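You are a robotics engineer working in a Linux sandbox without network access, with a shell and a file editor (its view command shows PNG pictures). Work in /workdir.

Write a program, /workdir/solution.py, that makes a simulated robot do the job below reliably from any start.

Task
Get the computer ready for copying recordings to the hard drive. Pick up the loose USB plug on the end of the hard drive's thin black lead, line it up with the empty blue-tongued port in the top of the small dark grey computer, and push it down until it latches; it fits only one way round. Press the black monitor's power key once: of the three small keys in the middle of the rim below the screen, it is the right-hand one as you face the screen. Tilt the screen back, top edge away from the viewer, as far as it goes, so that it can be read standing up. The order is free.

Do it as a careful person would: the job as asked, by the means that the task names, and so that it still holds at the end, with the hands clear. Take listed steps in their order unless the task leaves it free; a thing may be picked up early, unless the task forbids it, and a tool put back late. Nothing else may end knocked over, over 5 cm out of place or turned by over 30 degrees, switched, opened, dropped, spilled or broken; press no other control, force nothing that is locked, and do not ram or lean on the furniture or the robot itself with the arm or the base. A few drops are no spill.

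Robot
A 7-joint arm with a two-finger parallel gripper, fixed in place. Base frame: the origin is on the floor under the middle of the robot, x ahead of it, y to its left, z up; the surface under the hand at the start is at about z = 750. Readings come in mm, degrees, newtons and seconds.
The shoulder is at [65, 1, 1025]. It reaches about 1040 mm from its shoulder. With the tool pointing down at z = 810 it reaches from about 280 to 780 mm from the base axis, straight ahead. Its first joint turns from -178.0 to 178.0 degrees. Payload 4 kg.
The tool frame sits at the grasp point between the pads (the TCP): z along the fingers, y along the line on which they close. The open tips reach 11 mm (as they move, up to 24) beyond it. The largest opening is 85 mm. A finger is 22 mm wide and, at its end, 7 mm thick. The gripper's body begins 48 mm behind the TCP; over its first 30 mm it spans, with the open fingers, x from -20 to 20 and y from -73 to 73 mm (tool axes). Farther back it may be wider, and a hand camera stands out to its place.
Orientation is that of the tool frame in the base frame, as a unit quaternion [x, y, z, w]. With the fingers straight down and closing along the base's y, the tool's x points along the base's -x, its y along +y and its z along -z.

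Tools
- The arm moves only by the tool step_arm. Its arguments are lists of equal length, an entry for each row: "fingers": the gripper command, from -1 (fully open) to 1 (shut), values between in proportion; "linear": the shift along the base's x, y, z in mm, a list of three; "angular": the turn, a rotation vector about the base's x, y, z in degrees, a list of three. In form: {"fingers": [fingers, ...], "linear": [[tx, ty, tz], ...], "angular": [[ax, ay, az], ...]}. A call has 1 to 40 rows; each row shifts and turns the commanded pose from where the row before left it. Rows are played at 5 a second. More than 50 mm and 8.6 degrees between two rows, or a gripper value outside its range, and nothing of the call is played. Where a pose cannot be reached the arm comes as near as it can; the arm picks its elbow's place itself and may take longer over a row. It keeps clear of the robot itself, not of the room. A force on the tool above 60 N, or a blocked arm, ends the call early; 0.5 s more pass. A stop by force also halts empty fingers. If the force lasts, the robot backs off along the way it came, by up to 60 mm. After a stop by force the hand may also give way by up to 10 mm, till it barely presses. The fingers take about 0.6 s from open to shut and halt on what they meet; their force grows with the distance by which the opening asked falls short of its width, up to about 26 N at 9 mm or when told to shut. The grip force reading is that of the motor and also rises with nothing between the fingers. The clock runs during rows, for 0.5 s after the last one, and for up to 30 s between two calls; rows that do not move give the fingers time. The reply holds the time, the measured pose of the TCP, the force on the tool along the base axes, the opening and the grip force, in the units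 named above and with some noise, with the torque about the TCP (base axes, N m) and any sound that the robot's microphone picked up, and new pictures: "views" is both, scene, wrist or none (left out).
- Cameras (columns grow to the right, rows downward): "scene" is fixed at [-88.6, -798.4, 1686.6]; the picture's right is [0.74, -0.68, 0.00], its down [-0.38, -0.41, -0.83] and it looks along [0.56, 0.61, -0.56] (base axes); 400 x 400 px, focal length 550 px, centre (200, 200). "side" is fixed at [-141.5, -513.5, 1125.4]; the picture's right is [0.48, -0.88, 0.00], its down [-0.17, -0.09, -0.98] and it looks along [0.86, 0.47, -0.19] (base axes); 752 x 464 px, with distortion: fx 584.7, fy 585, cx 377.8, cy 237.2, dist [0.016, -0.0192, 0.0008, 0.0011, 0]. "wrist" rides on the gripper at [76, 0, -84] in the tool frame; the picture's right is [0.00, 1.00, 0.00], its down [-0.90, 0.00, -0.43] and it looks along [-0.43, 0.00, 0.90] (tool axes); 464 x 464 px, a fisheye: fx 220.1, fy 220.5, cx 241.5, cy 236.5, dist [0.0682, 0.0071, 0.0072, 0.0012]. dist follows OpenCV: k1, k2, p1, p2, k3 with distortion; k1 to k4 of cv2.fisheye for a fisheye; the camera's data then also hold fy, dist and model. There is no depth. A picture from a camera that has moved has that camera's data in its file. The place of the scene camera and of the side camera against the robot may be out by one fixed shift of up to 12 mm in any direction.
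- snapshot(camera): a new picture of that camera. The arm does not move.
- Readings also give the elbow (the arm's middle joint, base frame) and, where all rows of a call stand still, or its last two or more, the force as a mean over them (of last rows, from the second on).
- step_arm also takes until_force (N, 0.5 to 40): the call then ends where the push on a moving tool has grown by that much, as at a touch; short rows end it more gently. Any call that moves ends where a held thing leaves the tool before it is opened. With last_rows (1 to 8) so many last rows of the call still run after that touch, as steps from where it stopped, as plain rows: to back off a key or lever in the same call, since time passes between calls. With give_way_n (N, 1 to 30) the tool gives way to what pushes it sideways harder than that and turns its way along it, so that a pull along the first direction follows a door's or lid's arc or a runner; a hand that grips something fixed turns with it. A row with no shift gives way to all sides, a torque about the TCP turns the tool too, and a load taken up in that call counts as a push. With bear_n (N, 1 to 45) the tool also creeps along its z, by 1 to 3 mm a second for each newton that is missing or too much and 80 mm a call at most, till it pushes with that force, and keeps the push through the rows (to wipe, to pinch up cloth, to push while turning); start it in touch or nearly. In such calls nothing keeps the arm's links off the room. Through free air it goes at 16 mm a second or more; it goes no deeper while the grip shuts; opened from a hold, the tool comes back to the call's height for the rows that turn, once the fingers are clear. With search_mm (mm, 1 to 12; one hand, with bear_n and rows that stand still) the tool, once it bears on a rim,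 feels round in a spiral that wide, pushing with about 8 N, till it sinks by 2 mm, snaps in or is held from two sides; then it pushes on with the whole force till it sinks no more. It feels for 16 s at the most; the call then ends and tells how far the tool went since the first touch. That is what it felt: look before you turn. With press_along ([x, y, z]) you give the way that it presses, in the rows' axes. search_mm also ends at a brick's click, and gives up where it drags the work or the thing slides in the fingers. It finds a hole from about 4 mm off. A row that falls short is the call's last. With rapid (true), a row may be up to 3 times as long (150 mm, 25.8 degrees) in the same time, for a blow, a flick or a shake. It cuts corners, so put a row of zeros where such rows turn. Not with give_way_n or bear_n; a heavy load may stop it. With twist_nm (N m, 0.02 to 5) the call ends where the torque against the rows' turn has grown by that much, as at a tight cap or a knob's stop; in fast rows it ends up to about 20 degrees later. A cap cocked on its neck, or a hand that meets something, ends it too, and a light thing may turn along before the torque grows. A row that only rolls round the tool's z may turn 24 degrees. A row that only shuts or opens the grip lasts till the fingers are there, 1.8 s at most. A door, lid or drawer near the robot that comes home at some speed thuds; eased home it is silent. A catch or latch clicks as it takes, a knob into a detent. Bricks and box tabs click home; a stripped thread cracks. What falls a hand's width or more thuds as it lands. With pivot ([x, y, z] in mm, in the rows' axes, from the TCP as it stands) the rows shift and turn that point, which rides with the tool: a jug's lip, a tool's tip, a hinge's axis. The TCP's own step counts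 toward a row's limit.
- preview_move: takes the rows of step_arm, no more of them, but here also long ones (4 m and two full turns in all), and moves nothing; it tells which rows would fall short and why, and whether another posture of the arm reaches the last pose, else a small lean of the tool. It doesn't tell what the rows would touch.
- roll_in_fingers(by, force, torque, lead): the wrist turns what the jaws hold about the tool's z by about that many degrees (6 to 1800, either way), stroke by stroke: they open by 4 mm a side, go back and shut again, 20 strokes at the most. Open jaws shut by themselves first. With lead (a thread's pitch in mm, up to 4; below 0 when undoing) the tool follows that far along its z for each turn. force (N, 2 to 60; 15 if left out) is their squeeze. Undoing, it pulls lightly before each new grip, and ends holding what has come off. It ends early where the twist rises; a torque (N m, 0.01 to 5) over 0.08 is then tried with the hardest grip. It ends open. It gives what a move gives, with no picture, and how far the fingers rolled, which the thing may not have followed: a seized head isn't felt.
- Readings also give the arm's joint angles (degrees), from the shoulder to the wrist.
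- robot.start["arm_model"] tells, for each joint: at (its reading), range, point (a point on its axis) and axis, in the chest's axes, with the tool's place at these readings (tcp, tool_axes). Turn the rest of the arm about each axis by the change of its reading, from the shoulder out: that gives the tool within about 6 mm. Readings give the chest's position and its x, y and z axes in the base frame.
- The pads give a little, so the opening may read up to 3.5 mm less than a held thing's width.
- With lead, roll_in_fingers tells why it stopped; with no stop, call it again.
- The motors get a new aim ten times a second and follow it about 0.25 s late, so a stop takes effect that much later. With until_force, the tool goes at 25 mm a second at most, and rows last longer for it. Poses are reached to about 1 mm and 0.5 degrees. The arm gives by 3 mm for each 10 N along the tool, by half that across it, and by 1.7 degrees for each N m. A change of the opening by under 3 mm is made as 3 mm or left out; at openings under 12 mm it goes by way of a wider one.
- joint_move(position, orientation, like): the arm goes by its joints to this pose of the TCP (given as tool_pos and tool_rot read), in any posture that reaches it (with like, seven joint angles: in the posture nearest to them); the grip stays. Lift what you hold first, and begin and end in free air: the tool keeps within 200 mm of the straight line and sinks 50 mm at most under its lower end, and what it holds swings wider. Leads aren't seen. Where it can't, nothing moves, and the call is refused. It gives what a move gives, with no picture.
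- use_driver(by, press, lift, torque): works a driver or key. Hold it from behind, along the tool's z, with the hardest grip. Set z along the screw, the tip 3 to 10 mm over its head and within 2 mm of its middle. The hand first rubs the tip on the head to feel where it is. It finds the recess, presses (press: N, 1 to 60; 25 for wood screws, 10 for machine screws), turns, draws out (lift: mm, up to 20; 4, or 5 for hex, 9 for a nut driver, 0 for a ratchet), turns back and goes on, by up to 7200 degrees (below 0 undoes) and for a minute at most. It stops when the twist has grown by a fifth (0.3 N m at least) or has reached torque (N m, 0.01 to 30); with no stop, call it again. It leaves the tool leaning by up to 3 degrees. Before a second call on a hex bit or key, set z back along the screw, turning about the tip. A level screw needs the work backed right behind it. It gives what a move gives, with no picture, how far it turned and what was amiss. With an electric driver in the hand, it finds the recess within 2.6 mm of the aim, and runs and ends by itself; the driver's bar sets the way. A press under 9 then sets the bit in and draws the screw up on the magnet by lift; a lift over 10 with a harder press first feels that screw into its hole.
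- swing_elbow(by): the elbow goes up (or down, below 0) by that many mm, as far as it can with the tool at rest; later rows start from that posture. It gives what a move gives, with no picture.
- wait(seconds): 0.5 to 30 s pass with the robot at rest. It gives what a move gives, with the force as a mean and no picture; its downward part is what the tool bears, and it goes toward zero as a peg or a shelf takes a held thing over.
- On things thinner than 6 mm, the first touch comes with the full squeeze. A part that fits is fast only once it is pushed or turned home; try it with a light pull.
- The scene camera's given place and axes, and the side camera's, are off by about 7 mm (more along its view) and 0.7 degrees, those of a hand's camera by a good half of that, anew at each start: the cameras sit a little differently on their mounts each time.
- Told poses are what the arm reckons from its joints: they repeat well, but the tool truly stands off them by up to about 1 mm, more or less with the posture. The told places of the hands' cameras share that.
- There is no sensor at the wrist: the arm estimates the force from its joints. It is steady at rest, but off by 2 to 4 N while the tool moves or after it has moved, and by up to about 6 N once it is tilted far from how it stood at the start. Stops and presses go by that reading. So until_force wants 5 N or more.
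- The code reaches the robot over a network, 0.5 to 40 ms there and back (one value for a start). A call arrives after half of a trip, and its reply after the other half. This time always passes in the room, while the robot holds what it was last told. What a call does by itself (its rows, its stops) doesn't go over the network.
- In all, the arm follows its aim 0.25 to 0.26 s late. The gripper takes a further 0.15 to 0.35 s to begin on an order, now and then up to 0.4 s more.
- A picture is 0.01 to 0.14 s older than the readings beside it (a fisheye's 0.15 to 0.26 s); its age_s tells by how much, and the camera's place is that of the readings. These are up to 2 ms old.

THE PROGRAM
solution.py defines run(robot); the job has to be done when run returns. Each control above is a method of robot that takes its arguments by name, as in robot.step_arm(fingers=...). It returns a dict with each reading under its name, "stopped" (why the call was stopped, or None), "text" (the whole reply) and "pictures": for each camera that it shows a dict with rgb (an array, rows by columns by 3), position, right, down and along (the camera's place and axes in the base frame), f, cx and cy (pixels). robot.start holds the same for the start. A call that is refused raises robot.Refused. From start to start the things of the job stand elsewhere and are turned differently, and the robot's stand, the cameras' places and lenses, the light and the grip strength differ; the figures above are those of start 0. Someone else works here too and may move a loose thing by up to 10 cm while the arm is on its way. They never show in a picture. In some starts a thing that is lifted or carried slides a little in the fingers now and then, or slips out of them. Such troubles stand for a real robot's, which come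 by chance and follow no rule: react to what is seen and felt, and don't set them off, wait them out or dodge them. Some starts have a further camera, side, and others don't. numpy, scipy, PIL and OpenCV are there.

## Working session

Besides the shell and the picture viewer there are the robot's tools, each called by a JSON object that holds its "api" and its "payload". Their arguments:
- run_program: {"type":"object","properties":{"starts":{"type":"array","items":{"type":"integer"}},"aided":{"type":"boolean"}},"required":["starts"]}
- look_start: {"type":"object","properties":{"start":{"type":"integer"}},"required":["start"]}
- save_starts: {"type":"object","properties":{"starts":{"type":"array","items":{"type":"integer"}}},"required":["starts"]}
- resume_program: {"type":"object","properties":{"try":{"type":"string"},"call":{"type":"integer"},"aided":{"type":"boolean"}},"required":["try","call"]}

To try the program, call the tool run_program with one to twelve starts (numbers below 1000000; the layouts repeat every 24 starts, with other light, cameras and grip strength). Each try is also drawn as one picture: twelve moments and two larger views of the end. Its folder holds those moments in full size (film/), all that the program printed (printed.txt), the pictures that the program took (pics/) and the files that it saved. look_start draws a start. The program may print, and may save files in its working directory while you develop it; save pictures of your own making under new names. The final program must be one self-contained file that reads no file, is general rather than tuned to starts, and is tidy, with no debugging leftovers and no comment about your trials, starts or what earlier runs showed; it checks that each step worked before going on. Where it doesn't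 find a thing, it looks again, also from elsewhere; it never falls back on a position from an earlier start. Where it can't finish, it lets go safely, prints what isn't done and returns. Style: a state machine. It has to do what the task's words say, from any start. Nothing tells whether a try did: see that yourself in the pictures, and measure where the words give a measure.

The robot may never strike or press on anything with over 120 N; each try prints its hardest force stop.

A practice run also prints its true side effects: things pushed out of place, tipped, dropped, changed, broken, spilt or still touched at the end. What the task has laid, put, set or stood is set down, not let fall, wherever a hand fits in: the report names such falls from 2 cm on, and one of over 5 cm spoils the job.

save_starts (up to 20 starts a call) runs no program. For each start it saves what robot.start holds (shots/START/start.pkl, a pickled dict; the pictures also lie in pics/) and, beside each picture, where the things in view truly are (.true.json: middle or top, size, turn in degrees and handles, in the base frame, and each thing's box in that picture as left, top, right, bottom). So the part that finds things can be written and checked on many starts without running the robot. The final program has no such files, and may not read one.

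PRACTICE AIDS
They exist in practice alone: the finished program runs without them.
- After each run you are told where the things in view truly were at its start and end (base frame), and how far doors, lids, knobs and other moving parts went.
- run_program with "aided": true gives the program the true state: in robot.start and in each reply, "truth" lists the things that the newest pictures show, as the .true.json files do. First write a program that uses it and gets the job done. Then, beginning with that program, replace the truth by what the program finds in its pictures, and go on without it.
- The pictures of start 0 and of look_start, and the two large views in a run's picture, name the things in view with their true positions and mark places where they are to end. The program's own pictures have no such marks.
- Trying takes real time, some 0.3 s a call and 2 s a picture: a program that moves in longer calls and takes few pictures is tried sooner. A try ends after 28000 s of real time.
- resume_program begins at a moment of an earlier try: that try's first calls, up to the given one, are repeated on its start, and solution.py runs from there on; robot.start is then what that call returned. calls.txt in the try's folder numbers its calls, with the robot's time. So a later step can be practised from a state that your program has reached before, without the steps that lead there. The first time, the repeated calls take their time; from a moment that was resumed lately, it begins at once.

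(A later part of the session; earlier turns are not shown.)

```bash
cd /workdir; for d in runs/085_*; do echo "$d: $(wc -c < $d/printed.txt) $(head -c 400 $d/printed.txt)"; done; python3 dev/lamps.py 085; cat dev/lamps.py | head -40
```

```text
runs/085_start312: 0 
runs/085_start314: 0 
runs/085_start315: 0 
runs/085_start317: 0 
runs/085_start319: 0 
runs/085_start321: 0 
runs/085_start324: 0 
runs/085_start326: 0 
runs/085_start327: 0 
runs/085_start330: 0 
runs/085_start333: 0 
runs/085_start334: 0 
"""last two wrist pictures (before / after the key) of each run -> view/lamps.png"""
import sys,glob,cv2,numpy as np
tiles=[]
for r in sys.argv[1:]:
    for d in sorted(glob.glob(f'/workdir/runs/{r}*')):
        p=sorted(glob.glob(d+'/pics/*_wrist.png'))[-2:]
        t=np.vstack([cv2.imread(f)[150:270,140:340] for f in p])
        t=np.clip(255*(t/255.)**0.7,0,255).astype(np.uint8).copy()
        cv2.putText(t,d.split('start')[-1],(2,14),0,0.5,(0,255,255),1); tiles.append(t)
while len(tiles)%6 and len(tiles)>6: tiles.append(0*tiles[0])
cv2.imwrite('/workdir/view/lamps.png',np.vstack([np.hstack(tiles[i:i+6]) for i in range(0,len(tiles),6)]))
```

View /workdir/view/lamps.png

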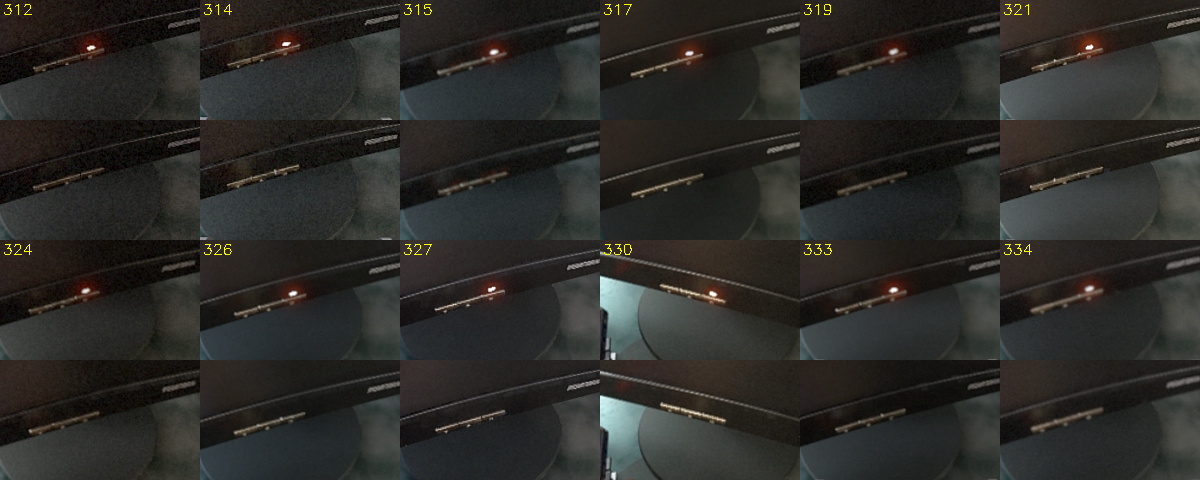

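{"api": "run_program", "payload": {"starts": [1009,2020,3030,4040,5050,6059,7069,8080,9089,10099,11108,12119]}}

```text
start 1009: the program ran to its end; ended at 281 s after 160 calls; force stops 0; side effects: none; picture: runs/086_start1009/film.png
truly, at the start (base frame, mm): hard drive plug middle [442.0, -159.0, 757.0], turned 33.0 degrees; small computer middle [895.0, 124.0, 815.0], turned -179.0 degrees; monitor power key middle [621.0, -348.0, 820.0], slid to -0.0 (shut 0.0, open 1.0); monitor screen middle [636.0, -334.0, 962.0], turned to 0.0 degrees (shut -15.0, open 4.0); medium white string offcut middle [336.0, -358.0, 756.0]; long white string offcut middle [314.0, -342.0, 754.0]; torn plain string sleeve middle [298.0, -419.0, 752.0], its own corners [[246.0, -384.0, 752.0], [258.0, -467.0, 752.0], [340.0, -471.0, 752.0], [343.0, -364.0, 752.0]], 100% lying open; long white string offcut middle [282.0, -443.0, 755.0]; thin old black string middle [337.0, -438.0, 757.0]; mahogany ukulele g string middle [366.0, -566.0, 818.0], slid to 0.0 (shut 0.0, open 3.0); opened string packet middle [366.0, -414.0, 755.0], turned -52.0 degrees; side cutting pliers middle [352.0, -279.0, 757.0], turned -90.0 degrees; mahogany ukulele c string middle [376.0, -571.0, 818.0], slid to 0.0 (shut 0.0, open 3.0); peach-dot string sleeve middle [338.0, -448.0, 752.0], its own corners [[284.0, -407.0, 752.0], [299.0, -504.0, 752.0], [394.0, -490.0, 752.0], [376.0, -390.0, 752.0]], 100% lying open; mahogany ukulele g string tuning peg middle [445.0, -349.0, 776.0], turned to -0.0 degrees (shut 0.0, open 360.0); long old black string middle [349.0, -465.0, 757.0]
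truly, at the end (base frame, mm): hard drive plug middle [921.0, 194.0, 892.0], turned -180.0 degrees; small computer middle [895.0, 124.0, 815.0], turned -179.0 degrees; monitor power key middle [602.0, -361.0, 836.0], slid to -0.0 (shut 0.0, open 1.0); monitor screen middle [648.0, -328.0, 968.0], turned to -15.0 degrees (shut -15.0, open 4.0)
truly, parts that move: monitor power key slides from 0 (shut) to 1 (open) mm: -0 at the start, -0 to -0 on the way, -0 at the end; monitor screen turns from -15 (shut) to 4 (open) degrees: 0 at the start, -15 to 0.3 on the way, -15 at the end; mahogany ukulele g string slides from 0 (shut) to 3 (open) mm: 0 at the start, 0 to 0 on the way, 0 at the end; mahogany ukulele c string slides from 0 (shut) to 3 (open) mm: 0 at the start, 0 to 0 on the way, 0 at the end; mahogany ukulele g string tuning peg turns from 0 (shut) to 360 (open) degrees: -0 at the start, -0 to -0 on the way, -0 at the end; monitor dimmer key slides from 0 (shut) to 1 (open) mm: -0 at the start, -0 to -0 on the way, -0 at the end; tuner display turns from -150 (shut) to 150 (open) degrees: -0 at the start, -0 to -0 on the way, -0 at the end; computer power button slides from 0 (shut) to 2 (open) mm: -0 at the start, -0 to -0 on the way, -0 at the end

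start 2020: the program ran to its end; ended at 297 s after 166 calls; force stops 0; side effects: none; picture: runs/086_start2020/film.png
truly, at the start (base frame, mm): hard drive plug middle [442.0, -159.0, 757.0], turned 33.0 degrees; small computer middle [896.0, 142.0, 815.0], turned 166.0 degrees; monitor screen middle [636.0, -334.0, 962.0], turned to 0.0 degrees (shut -15.0, open 4.0); tuner display middle [516.0, -295.0, 800.0], turned to -0.0 degrees (shut -150.0, open 150.0); pliers handle middle [433.0, -278.0, 758.0], turned to -0.0 degrees (shut 0.0, open 62.0); clip tuner middle [513.0, -304.0, 774.0], turned -26.0 degrees; mahogany ukulele c string tuning peg middle [460.0, -318.0, 768.0], turned to -0.0 degrees (shut 0.0, open 360.0); mahogany ukulele g string tuning peg middle [445.0, -349.0, 776.0], turned to -0.0 degrees (shut 0.0, open 360.0); side cutting pliers middle [352.0, -279.0, 757.0], turned -90.0 degrees; mahogany ukulele e string tuning peg middle [536.0, -355.0, 767.0], turned to -0.0 degrees (shut 0.0, open 360.0); nail clipper lever middle [437.0, -393.0, 768.0], turned to -0.0 degrees (shut 0.0, open 28.0); hard drive lead middle [540.0, -27.0, 753.0]; monitor middle [660.0, -320.0, 844.0], turned -59.0 degrees; string packet flap middle [407.0, -382.0, 756.0], turned to 0.0 degrees (shut 0.0, open 88.0)
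truly, at the end (base frame, mm): hard drive plug middle [936.0, 204.0, 891.0], turned 166.0 degrees; small computer middle [896.0, 142.0, 815.0], turned 166.0 degrees; monitor screen middle [649.0, -329.0, 968.0], turned to -15.0 degrees (shut -15.0, open 4.0)
truly, parts that move: monitor screen turns from -15 (shut) to 4 (open) degrees: 0 at the start, -15 to 0.3 on the way, -15 at the end; tuner display turns from -150 (shut) to 150 (open) degrees: -0 at the start, -0 to -0 on the way, -0 at the end; pliers handle turns from 0 (shut) to 62 (open) degrees: -0 at the start, -0 to -0 on the way, -0 at the end; mahogany ukulele c string tuning peg turns from 0 (shut) to 360 (open) degrees: -0 at the start, -0 to -0 on the way, -0 at the end; mahogany ukulele g string tuning peg turns from 0 (shut) to 360 (open) degrees: -0 at the start, -0 to -0 on the way, -0 at the end; mahogany ukulele e string tuning peg turns from 0 (shut) to 360 (open) degrees: -0 at the start, -0 to -0 on the way, -0 at the end; nail clipper lever turns from 0 (shut) to 28 (open) degrees: -0 at the start, -0 to -0 on the way, -0 at the end; string packet flap turns from 0 (shut) to 88 (open) degrees: 0 at the start, 0 to 0 on the way, 0 at the end

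start 3030: the program ran to its end; ended at 293 s after 164 calls; force stops 0; side effects: none; picture: runs/086_start3030/film.png
truly, at the start (base frame, mm): hard drive plug middle [442.0, -209.0, 757.0], turned 33.0 degrees; small computer middle [901.0, 42.0, 815.0], turned -174.0 degrees; monitor power key middle [621.0, -398.0, 820.0], slid to -0.0 (shut 0.0, open 1.0); monitor screen middle [636.0, -384.0, 962.0], turned to 0.1 degrees (shut -15.0, open 4.0); hard drive lead middle [540.0, -77.0, 753.0]; tuner display middle [516.0, -345.0, 800.0], turned to -0.0 degrees (shut -150.0, open 150.0); monitor dimmer key middle [599.0, -362.0, 820.0], slid to -0.0 (shut 0.0, open 1.0); pliers handle middle [433.0, -328.0, 758.0], turned to -0.0 degrees (shut 0.0, open 62.0); clip tuner middle [513.0, -354.0, 774.0], turned -26.0 degrees; side cutting pliers middle [352.0, -329.0, 757.0], turned -90.0 degrees; mahogany ukulele c string tuning peg middle [460.0, -368.0, 768.0], turned to -0.0 degrees (shut 0.0, open 360.0); monitor brighter key middle [610.0, -380.0, 820.0], slid to -0.0 (shut 0.0, open 1.0); medium white string offcut middle [422.0, -347.0, 752.0]; tuner clip lever middle [510.0, -359.0, 761.0], turned to -3.3 degrees (shut -3.0, open 20.0); mahogany ukulele g string tuning peg middle [445.0, -399.0, 776.0], turned to -0.0 degrees (shut 0.0, open 360.0); external hard drive middle [690.0, -75.0, 758.0], turned -90.0 degrees
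truly, at the end (base frame, mm): hard drive plug middle [918.0, 114.0, 891.0], turned -173.0 degrees; small computer middle [901.0, 42.0, 815.0], turned -174.0 degrees; monitor power key middle [602.0, -410.0, 836.0], slid to -0.0 (shut 0.0, open 1.0); monitor screen middle [648.0, -378.0, 968.0], turned to -15.0 degrees (shut -15.0, open 4.0)
truly, parts that move: monitor power key slides from 0 (shut) to 1 (open) mm: -0 at the start, -0 to -0 on the way, -0 at the end; monitor screen turns from -15 (shut) to 4 (open) degrees: 0.1 at the start, -15 to 0.3 on the way, -15 at the end; tuner display turns from -150 (shut) to 150 (open) degrees: -0 at the start, -0 to -0 on the way, -0 at the end; monitor dimmer key slides from 0 (shut) to 1 (open) mm: -0 at the start, -0 to -0 on the way, -0 at the end; pliers handle turns from 0 (shut) to 62 (open) degrees: -0 at the start, -0 to -0 on the way, -0 at the end; mahogany ukulele c string tuning peg turns from 0 (shut) to 360 (open) degrees: -0 at the start, -0 to -0 on the way, -0 at the end; monitor brighter key slides from 0 (shut) to 1 (open) mm: -0 at the start, -0 to -0 on the way, -0 at the end; tuner clip lever turns from -3 (shut) to 20 (open) degrees: -3.3 at the start, -3.3 to -3.3 on the way, -3.3 at the end

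start 4040: the program ran to its end; ended at 294 s after 168 calls; force stops 0; side effects: none; picture: runs/086_start4040/film.png
truly, at the start (base frame, mm): hard drive plug middle [442.0, -159.0, 757.0], turned 33.0 degrees; small computer middle [893.0, 99.0, 815.0], turned -175.0 degrees; monitor power key middle [621.0, -348.0, 820.0], slid to -0.0 (shut 0.0, open 1.0); monitor screen middle [636.0, -334.0, 962.0], turned to 0.0 degrees (shut -15.0, open 4.0); tuner display middle [516.0, -295.0, 800.0], turned to -0.0 degrees (shut -150.0, open 150.0); hard drive lead middle [540.0, -27.0, 753.0]; pliers handle middle [433.0, -278.0, 758.0], turned to -0.0 degrees (shut 0.0, open 62.0); monitor dimmer key middle [599.0, -312.0, 820.0], slid to -0.0 (shut 0.0, open 1.0); clip tuner middle [513.0, -304.0, 774.0], turned -26.0 degrees; side cutting pliers middle [352.0, -279.0, 757.0], turned -90.0 degrees; mahogany ukulele c string tuning peg middle [460.0, -318.0, 768.0], turned to -0.0 degrees (shut 0.0, open 360.0); medium white string offcut middle [422.0, -297.0, 752.0]; monitor brighter key middle [610.0, -330.0, 820.0], slid to -0.0 (shut 0.0, open 1.0); tuner clip lever middle [510.0, -309.0, 761.0], turned to -3.3 degrees (shut -3.0, open 20.0); mahogany ukulele g string tuning peg middle [445.0, -349.0, 776.0], turned to -0.0 degrees (shut 0.0, open 360.0); external hard drive middle [690.0, -25.0, 758.0], turned -90.0 degrees
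truly, at the end (base frame, mm): hard drive plug middle [910.0, 171.0, 891.0], turned -175.0 degrees; small computer middle [893.0, 99.0, 815.0], turned -175.0 degrees; monitor power key middle [602.0, -362.0, 836.0], slid to -0.0 (shut 0.0, open 1.0); monitor screen middle [649.0, -329.0, 968.0], turned to -15.0 degrees (shut -15.0, open 4.0)
truly, parts that move: monitor power key slides from 0 (shut) to 1 (open) mm: -0 at the start, -0 to -0 on the way, -0 at the end; monitor screen turns from -15 (shut) to 4 (open) degrees: 0 at the start, -15 to 0.2 on the way, -15 at the end; tuner display turns from -150 (shut) to 150 (open) degrees: -0 at the start, -0 to -0 on the way, -0 at the end; pliers handle turns from 0 (shut) to 62 (open) degrees: -0 at the start, -0 to -0 on the way, -0 at the end; monitor dimmer key slides from 0 (shut) to 1 (open) mm: -0 at the start, -0 to -0 on the way, -0 at the end; mahogany ukulele c string tuning peg turns from 0 (shut) to 360 (open) degrees: -0 at the start, -0 to -0 on the way, -0 at the end; monitor brighter key slides from 0 (shut) to 1 (open) mm: -0 at the start, -0 to -0 on the way, -0 at the end; tuner clip lever turns from -3 (shut) to 20 (open) degrees: -3.3 at the start, -3.3 to -3.3 on the way, -3.3 at the end

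start 5050: the program ran to its end; ended at 311 s after 171 calls; force stops 0; side effects: none; picture: runs/086_start5050/film.png
truly, at the start (base frame, mm): hard drive plug middle [442.0, -159.0, 757.0], turned 33.0 degrees; small computer middle [933.0, 89.0, 815.0], turned 179.0 degrees; monitor screen middle [636.0, -334.0, 962.0], turned to 0.0 degrees (shut -15.0, open 4.0); torn plain string sleeve middle [298.0, -419.0, 752.0], its own corners [[246.0, -384.0, 752.0], [258.0, -467.0, 752.0], [340.0, -471.0, 752.0], [343.0, -364.0, 752.0]], 100% lying open; felt pick middle [251.0, -479.0, 754.0], turned -90.0 degrees; side cutting pliers middle [352.0, -279.0, 757.0], turned -90.0 degrees
truly, at the end (base frame, mm): hard drive plug middle [960.0, 158.0, 891.0], turned 179.0 degrees; small computer middle [933.0, 89.0, 815.0], turned 179.0 degrees; monitor screen middle [648.0, -328.0, 968.0], turned to -15.0 degrees (shut -15.0, open 4.0)
truly, parts that move: monitor screen turns from -15 (shut) to 4 (open) degrees: 0 at the start, -15 to 0.4 on the way, -15 at the end; computer power button slides from 0 (shut) to 2 (open) mm: -0 at the start, -0 to -0 on the way, -0 at the end; capo lever turns from 0 (shut) to -24 (open) degrees: 0 at the start, 0 to 0 on the way, 0 at the end; spruce ukulele g string tuning peg turns from 0 (shut) to 360 (open) degrees: -0 at the start, -0 to -0 on the way, -0 at the end; tuner display turns from -150 (shut) to 150 (open) degrees: -0 at the start, -0 to -0 on the way, -0 at the end; pliers handle turns from 0 (shut) to 62 (open) degrees: -0 at the start, -0 to -0 on the way, -0 at the end; mahogany ukulele c string tuning peg turns from 0 (shut) to 360 (open) degrees: -0 at the start, -0 to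 -0 on the way, -0 at the end; mahogany ukulele g string tuning peg turns from 0 (shut) to 360 (open) degrees: -0 at the start, -0 to -0 on the way, -0 at the end

start 6059: the program ran to its end; ended at 294 s after 166 calls; force stops 0; side effects: none; picture: runs/086_start6059/film.png
truly, at the start (base frame, mm): hard drive plug middle [442.0, -159.0, 757.0], turned 33.0 degrees; small computer middle [888.0, 133.0, 815.0], turned -176.0 degrees; monitor power key middle [621.0, -348.0, 820.0], slid to -0.0 (shut 0.0, open 1.0); monitor screen middle [636.0, -334.0, 962.0], turned to 0.1 degrees (shut -15.0, open 4.0); tuner display middle [516.0, -295.0, 800.0], turned to -0.0 degrees (shut -150.0, open 150.0); hard drive lead middle [540.0, -27.0, 753.0]; pliers handle middle [433.0, -278.0, 758.0], turned to -0.0 degrees (shut 0.0, open 62.0); side cutting pliers middle [353.0, -279.0, 757.0], turned -90.0 degrees; clip tuner middle [513.0, -304.0, 774.0], turned -26.0 degrees; mahogany ukulele c string tuning peg middle [460.0, -318.0, 768.0], turned to -0.0 degrees (shut 0.0, open 360.0); mahogany ukulele g string tuning peg middle [445.0, -348.0, 776.0], turned to -0.0 degrees (shut 0.0, open 360.0); monitor brighter key middle [610.0, -330.0, 820.0], slid to -0.0 (shut 0.0, open 1.0); long white string offcut middle [314.0, -342.0, 754.0]
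truly, at the end (base frame, mm): hard drive plug middle [907.0, 204.0, 891.0], turned -175.0 degrees; small computer middle [888.0, 133.0, 815.0], turned -176.0 degrees; monitor power key middle [602.0, -360.0, 836.0], slid to -0.0 (shut 0.0, open 1.0); monitor screen middle [648.0, -328.0, 968.0], turned to -15.0 degrees (shut -15.0, open 4.0)
truly, parts that move: monitor power key slides from 0 (shut) to 1 (open) mm: -0 at the start, -0 to -0 on the way, -0 at the end; monitor screen turns from -15 (shut) to 4 (open) degrees: 0.1 at the start, -15 to 0.3 on the way, -15 at the end; tuner display turns from -150 (shut) to 150 (open) degrees: -0 at the start, -0 to -0 on the way, -0 at the end; pliers handle turns from 0 (shut) to 62 (open) degrees: -0 at the start, -0 to -0 on the way, -0 at the end; mahogany ukulele c string tuning peg turns from 0 (shut) to 360 (open) degrees: -0 at the start, -0 to -0 on the way, -0 at the end; mahogany ukulele g string tuning peg turns from 0 (shut) to 360 (open) degrees: -0 at the start, -0 to -0 on the way, -0 at the end; monitor brighter key slides from 0 (shut) to 1 (open) mm: -0 at the start, -0 to -0 on the way, -0 at the end; computer power button slides from 0 (shut) to 2 (open) mm: -0 at the start, -0 to -0 on the way, -0 at the end

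start 7069: the program ran to its end; ended at 296 s after 167 calls; force stops 0; side effects: none; picture: runs/086_start7069/film.png
truly, at the start (base frame, mm): hard drive plug middle [442.0, -159.0, 757.0], turned 33.0 degrees; small computer middle [923.0, 131.0, 815.0], turned -173.0 degrees; monitor screen middle [636.0, -334.0, 962.0], turned to 0.0 degrees (shut -15.0, open 4.0)
truly, at the end (base frame, mm): hard drive plug middle [939.0, 203.0, 891.0], turned -172.0 degrees; small computer middle [923.0, 131.0, 815.0], turned -173.0 degrees; monitor power key middle [603.0, -362.0, 836.0], slid to -0.0 (shut 0.0, open 1.0); monitor screen middle [649.0, -329.0, 968.0], turned to -15.0 degrees (shut -15.0, open 4.0)
truly, parts that move: monitor screen turns from -15 (shut) to 4 (open) degrees: 0 at the start, -15 to 0.4 on the way, -15 at the end; tuner display turns from -150 (shut) to 150 (open) degrees: -0 at the start, -0 to -0 on the way, -0 at the end; computer power button slides from 0 (shut) to 2 (open) mm: -0 at the start, -0 to -0 on the way, -0 at the end; capo lever turns from 0 (shut) to -24 (open) degrees: 0 at the start, 0 to 0 on the way, 0 at the end; pliers handle turns from 0 (shut) to 62 (open) degrees: -0 at the start, -0 to -0 on the way, -0 at the end; mahogany ukulele c string tuning peg turns from 0 (shut) to 360 (open) degrees: -0 at the start, -0 to -0 on the way, -0 at the end; mahogany ukulele g string tuning peg turns from 0 (shut) to 360 (open) degrees: -0 at the start, -0 to -0 on the way, -0 at the end; mahogany ukulele e string tuning peg turns from 0 (shut) to 360 (open) degrees: -0 at the start, -0 to -0 on the way, -0 at the end

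start 8080: the program ran to its end; ended at 481 s after 313 calls; force stops 0; side effects: none; picture: runs/086_start8080/film.png
truly, at the start (base frame, mm): hard drive plug middle [442.0, -159.0, 757.0], turned 33.0 degrees; small computer middle [896.0, 78.0, 815.0], turned -103.0 degrees; monitor screen middle [636.0, -334.0, 962.0], turned to 0.0 degrees (shut -15.0, open 4.0)
truly, at the end (base frame, mm): hard drive plug middle [834.0, 119.0, 891.0], turned -103.0 degrees; small computer middle [896.0, 78.0, 815.0], turned -103.0 degrees; monitor screen middle [649.0, -329.0, 968.0], turned to -15.0 degrees (shut -15.0, open 4.0)
truly, parts that move: monitor screen turns from -15 (shut) to 4 (open) degrees: 0 at the start, -15 to 0.3 on the way, -15 at the end; tuner display turns from -150 (shut) to 150 (open) degrees: -0 at the start, -0 to -0 on the way, -0 at the end; computer power button slides from 0 (shut) to 2 (open) mm: -0 at the start, -0 to -0 on the way, -0 at the end; capo lever turns from 0 (shut) to -24 (open) degrees: 0 at the start, 0 to 0 on the way, 0 at the end; spruce ukulele e string tuning peg turns from 0 (shut) to 360 (open) degrees: 0 at the start, 0 to 0 on the way, 0 at the end; pliers handle turns from 0 (shut) to 62 (open) degrees: -0 at the start, -0 to -0 on the way, -0 at the end; mahogany ukulele c string tuning peg turns from 0 (shut) to 360 (open) degrees: -0 at the start, -0 to -0 on the way, -0 at the end; mahogany ukulele g string tuning peg turns from 0 (shut) to 360 (open) degrees: -0 at the start, -0 to -0 on the way, -0 at the end

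start 9089: the program ran to its end; ended at 354 s after 183 calls; force stops 0; side effects: none; picture: runs/086_start9089/film.png
truly, at the start (base frame, mm): hard drive plug middle [442.0, -159.0, 757.0], turned 33.0 degrees; small computer middle [898.0, 94.0, 815.0], turned -74.0 degrees; monitor power key middle [621.0, -348.0, 820.0], slid to -0.0 (shut 0.0, open 1.0); monitor screen middle [636.0, -334.0, 962.0], turned to 0.0 degrees (shut -15.0, open 4.0); spruce ukulele e string tuning peg middle [548.0, 339.0, 765.0], turned to 0.0 degrees (shut 0.0, open 360.0); spruce ukulele a string tuning peg middle [548.0, 373.0, 774.0], turned to 0.0 degrees (shut 0.0, open 360.0)
truly, at the end (base frame, mm): hard drive plug middle [824.0, 98.0, 891.0], turned -74.0 degrees; small computer middle [898.0, 94.0, 815.0], turned -74.0 degrees; monitor power key middle [602.0, -361.0, 836.0], slid to -0.0 (shut 0.0, open 1.0); monitor screen middle [648.0, -328.0, 968.0], turned to -15.0 degrees (shut -15.0, open 4.0)
truly, parts that move: monitor power key slides from 0 (shut) to 1 (open) mm: -0 at the start, -0 to -0 on the way, -0 at the end; monitor screen turns from -15 (shut) to 4 (open) degrees: 0 at the start, -15 to 0.4 on the way, -15 at the end; spruce ukulele e string tuning peg turns from 0 (shut) to 360 (open) degrees: 0 at the start, 0 to 0 on the way, 0 at the end; spruce ukulele a string tuning peg turns from 0 (shut) to 360 (open) degrees: 0 at the start, 0 to 0 on the way, 0 at the end; computer power button slides from 0 (shut) to 2 (open) mm: -0 at the start, -0 to -0 on the way, -0 at the end; capo lever turns from 0 (shut) to -24 (open) degrees: 0 at the start, 0 to 0 on the way, 0 at the end; spruce ukulele g string tuning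 peg turns from 0 (shut) to 360 (open) degrees: -0 at the start, -0 to -0 on the way, -0 at the end; tuner display turns from -150 (shut) to 150 (open) degrees: -0 at the start, -0 to -0 on the way, -0 at the end

start 10099: the program ran to its end; ended at 302 s after 170 calls; force stops 0; side effects: none; picture: runs/086_start10099/film.png
truly, at the start (base frame, mm): hard drive plug middle [442.0, -159.0, 757.0], turned 33.0 degrees; small computer middle [917.0, 131.0, 815.0], turned 172.0 degrees; monitor power key middle [621.0, -348.0, 820.0], slid to -0.0 (shut 0.0, open 1.0); monitor screen middle [636.0, -334.0, 962.0], turned to 0.0 degrees (shut -15.0, open 4.0); tuner display middle [516.0, -295.0, 800.0], turned to -0.0 degrees (shut -150.0, open 150.0); mahogany ukulele g string tuning peg middle [445.0, -349.0, 776.0], turned to -0.0 degrees (shut 0.0, open 360.0); side cutting pliers middle [352.0, -279.0, 757.0], turned -90.0 degrees; mahogany ukulele c string tuning peg middle [460.0, -318.0, 768.0], turned to -0.0 degrees (shut 0.0, open 360.0); pliers handle middle [433.0, -278.0, 758.0], turned to -0.0 degrees (shut 0.0, open 62.0); medium white string offcut middle [422.0, -297.0, 752.0]; clip tuner middle [513.0, -304.0, 774.0], turned -26.0 degrees; monitor dimmer key middle [599.0, -312.0, 820.0], slid to -0.0 (shut 0.0, open 1.0); medium white string offcut middle [336.0, -358.0, 756.0]; nail clipper lever middle [437.0, -393.0, 768.0], turned to -0.0 degrees (shut 0.0, open 28.0); long white string offcut middle [314.0, -342.0, 754.0]; string packet flap middle [407.0, -382.0, 756.0], turned to 0.0 degrees (shut 0.0, open 88.0)
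truly, at the end (base frame, mm): hard drive plug middle [954.0, 196.0, 892.0], turned 171.0 degrees; small computer middle [917.0, 131.0, 815.0], turned 172.0 degrees; monitor power key middle [603.0, -362.0, 836.0], slid to -0.0 (shut 0.0, open 1.0); monitor screen middle [649.0, -329.0, 968.0], turned to -15.0 degrees (shut -15.0, open 4.0)
truly, parts that move: monitor power key slides from 0 (shut) to 1 (open) mm: -0 at the start, -0 to -0 on the way, -0 at the end; monitor screen turns from -15 (shut) to 4 (open) degrees: 0 at the start, -15 to 0.3 on the way, -15 at the end; tuner display turns from -150 (shut) to 150 (open) degrees: -0 at the start, -0 to -0 on the way, -0 at the end; mahogany ukulele g string tuning peg turns from 0 (shut) to 360 (open) degrees: -0 at the start, -0 to -0 on the way, -0 at the end; mahogany ukulele c string tuning peg turns from 0 (shut) to 360 (open) degrees: -0 at the start, -0 to -0 on the way, -0 at the end; pliers handle turns from 0 (shut) to 62 (open) degrees: -0 at the start, -0 to -0 on the way, -0 at the end; monitor dimmer key slides from 0 (shut) to 1 (open) mm: -0 at the start, -0 to -0 on the way, -0 at the end; nail clipper lever turns from 0 (shut) to 28 (open) degrees: -0 at the start, -0 to -0 on the way, -0 at the end

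start 11108: the program ran to its end; ended at 295 s after 167 calls; force stops 0; side effects: none; picture: runs/086_start11108/film.png
truly, at the start (base frame, mm): hard drive plug middle [442.0, -159.0, 757.0], turned 33.0 degrees; small computer middle [916.0, 160.0, 815.0], turned -165.0 degrees; monitor power key middle [621.0, -348.0, 820.0], slid to -0.0 (shut 0.0, open 1.0); monitor screen middle [636.0, -334.0, 962.0], turned to 0.0 degrees (shut -15.0, open 4.0); hard drive lead middle [540.0, -27.0, 753.0]
truly, at the end (base frame, mm): hard drive plug middle [923.0, 234.0, 891.0], turned -165.0 degrees; small computer middle [916.0, 160.0, 815.0], turned -165.0 degrees; monitor power key middle [602.0, -360.0, 836.0], slid to -0.0 (shut 0.0, open 1.0); monitor screen middle [648.0, -328.0, 968.0], turned to -15.0 degrees (shut -15.0, open 4.0)
truly, parts that move: monitor power key slides from 0 (shut) to 1 (open) mm: -0 at the start, -0 to -0 on the way, -0 at the end; monitor screen turns from -15 (shut) to 4 (open) degrees: 0 at the start, -15 to 0.3 on the way, -15 at the end; monitor dimmer key slides from 0 (shut) to 1 (open) mm: -0 at the start, -0 to -0 on the way, -0 at the end; monitor brighter key slides from 0 (shut) to 1 (open) mm: -0 at the start, -0 to -0 on the way, -0 at the end; tuner display turns from -150 (shut) to 150 (open) degrees: -0 at the start, -0 to -0 on the way, -0 at the end; computer power button slides from 0 (shut) to 2 (open) mm: -0 at the start, -0 to -0 on the way, -0 at the end; capo lever turns from 0 (shut) to -24 (open) degrees: 0 at the start, 0 to 0 on the way, 0 at the end; spruce ukulele e string tuning peg turns from 0 (shut) to 360 (open) degrees: 0 at the start, 0 to 0 on the way, 0 at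 the end

start 12119: the program ran to its end; ended at 342 s after 195 calls; force stops 0; side effects: none; picture: runs/086_start12119/film.png
truly, at the start (base frame, mm): hard drive plug middle [200.0, -495.0, 757.0], turned -12.0 degrees; small computer middle [688.0, -568.0, 815.0], turned -141.0 degrees; monitor power key middle [193.0, -756.0, 820.0], slid to -0.0 (shut 0.0, open 1.0); monitor screen middle [214.0, -757.0, 962.0], turned to 0.0 degrees (shut -15.0, open 4.0); spruce ukulele e string tuning peg middle [627.0, -218.0, 765.0], turned to 0.0 degrees (shut 0.0, open 360.0); spruce ukulele a string tuning peg middle [651.0, -194.0, 774.0], turned to 0.0 degrees (shut 0.0, open 360.0)
truly, at the end (base frame, mm): hard drive plug middle [664.0, -497.0, 891.0], turned -141.0 degrees; small computer middle [688.0, -568.0, 815.0], turned -141.0 degrees; monitor power key middle [171.0, -751.0, 836.0], slid to -0.0 (shut 0.0, open 1.0); monitor screen middle [227.0, -761.0, 968.0], turned to -15.0 degrees (shut -15.0, open 4.0)
truly, parts that move: monitor power key slides from 0 (shut) to 1 (open) mm: -0 at the start, -0 to -0 on the way, -0 at the end; monitor screen turns from -15 (shut) to 4 (open) degrees: 0 at the start, -15 to 0.3 on the way, -15 at the end; spruce ukulele e string tuning peg turns from 0 (shut) to 360 (open) degrees: 0 at the start, 0 to 0 on the way, 0 at the end; spruce ukulele a string tuning peg turns from 0 (shut) to 360 (open) degrees: 0 at the start, 0 to 0 on the way, 0 at the end; computer power button slides from 0 (shut) to 2 (open) mm: -0 at the start, -0 to -0 on the way, -0 at the end; capo lever turns from 0 (shut) to -24 (open) degrees: 0 at the start, 0 to 0 on the way, 0 at the end; spruce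 ukulele c string tuning peg turns from 0 (shut) to 360 (open) degrees: -0 at the start, -0 to -0 on the way, -0 at the end; spruce ukulele g string tuning peg turns from 0 (shut) to 360 (open) degrees: -0 at the start, -0 to -0 on the way, -0 at the end
```

```bash
cd /workdir; for d in runs/086_*; do echo "$d: $(wc -c < $d/printed.txt) $(head -c 400 $d/printed.txt)"; done; python3 dev/lamps.py 086; ls runs/086_start8080 runs/086_start8080/pics | head -80; sed -n 50,60p runs/086_start8080/calls.txt | cut -c1-260
```

```text
runs/086_start1009: 0 
runs/086_start10099: 0 
runs/086_start11108: 0 
runs/086_start12119: 0 
runs/086_start2020: 0 
runs/086_start3030: 0 
runs/086_start4040: 0 
runs/086_start5050: 0 
runs/086_start6059: 0 
runs/086_start7069: 0 
runs/086_start8080: 0 
runs/086_start9089: 0 
runs/086_start8080:
calls.txt
film
film.png
pics
printed.txt
solution.py

runs/086_start8080/pics:
000_scene.json
000_scene.png
000_side.json
000_side.png
000_wrist.json
000_wrist.png
005_wrist.json
005_wrist.png
007_wrist.json
007_wrist.png
010_wrist.json
010_wrist.png
012_wrist.json
012_wrist.png
016_wrist.json
016_wrist.png
021_wrist.json
021_wrist.png
030_wrist.json
030_wrist.png
034_wrist.json
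034_wrist.png
038_wrist.json
038_wrist.png
045_wrist.json
045_wrist.png
063_wrist.json
063_wrist.png
067_wrist.json
067_wrist.png
071_wrist.json
071_wrist.png
091_wrist.json
091_wrist.png
285_wrist.json
285_wrist.png
289_wrist.json
289_wrist.png
291_wrist.json
291_wrist.png
296_wrist.json
296_wrist.png
319_wrist.json
319_wrist.png
50 107.9 s joint_move
51 109.0 s step_arm
52 111.8 s joint_move
53 114.5 s joint_move
54 115.6 s step_arm
55 118.1 s step_arm
56 119.7 s step_arm
57 121.0 s step_arm
58 122.5 s step_arm
59 127.2 s step_arm
60 129.2 s step_arm
```

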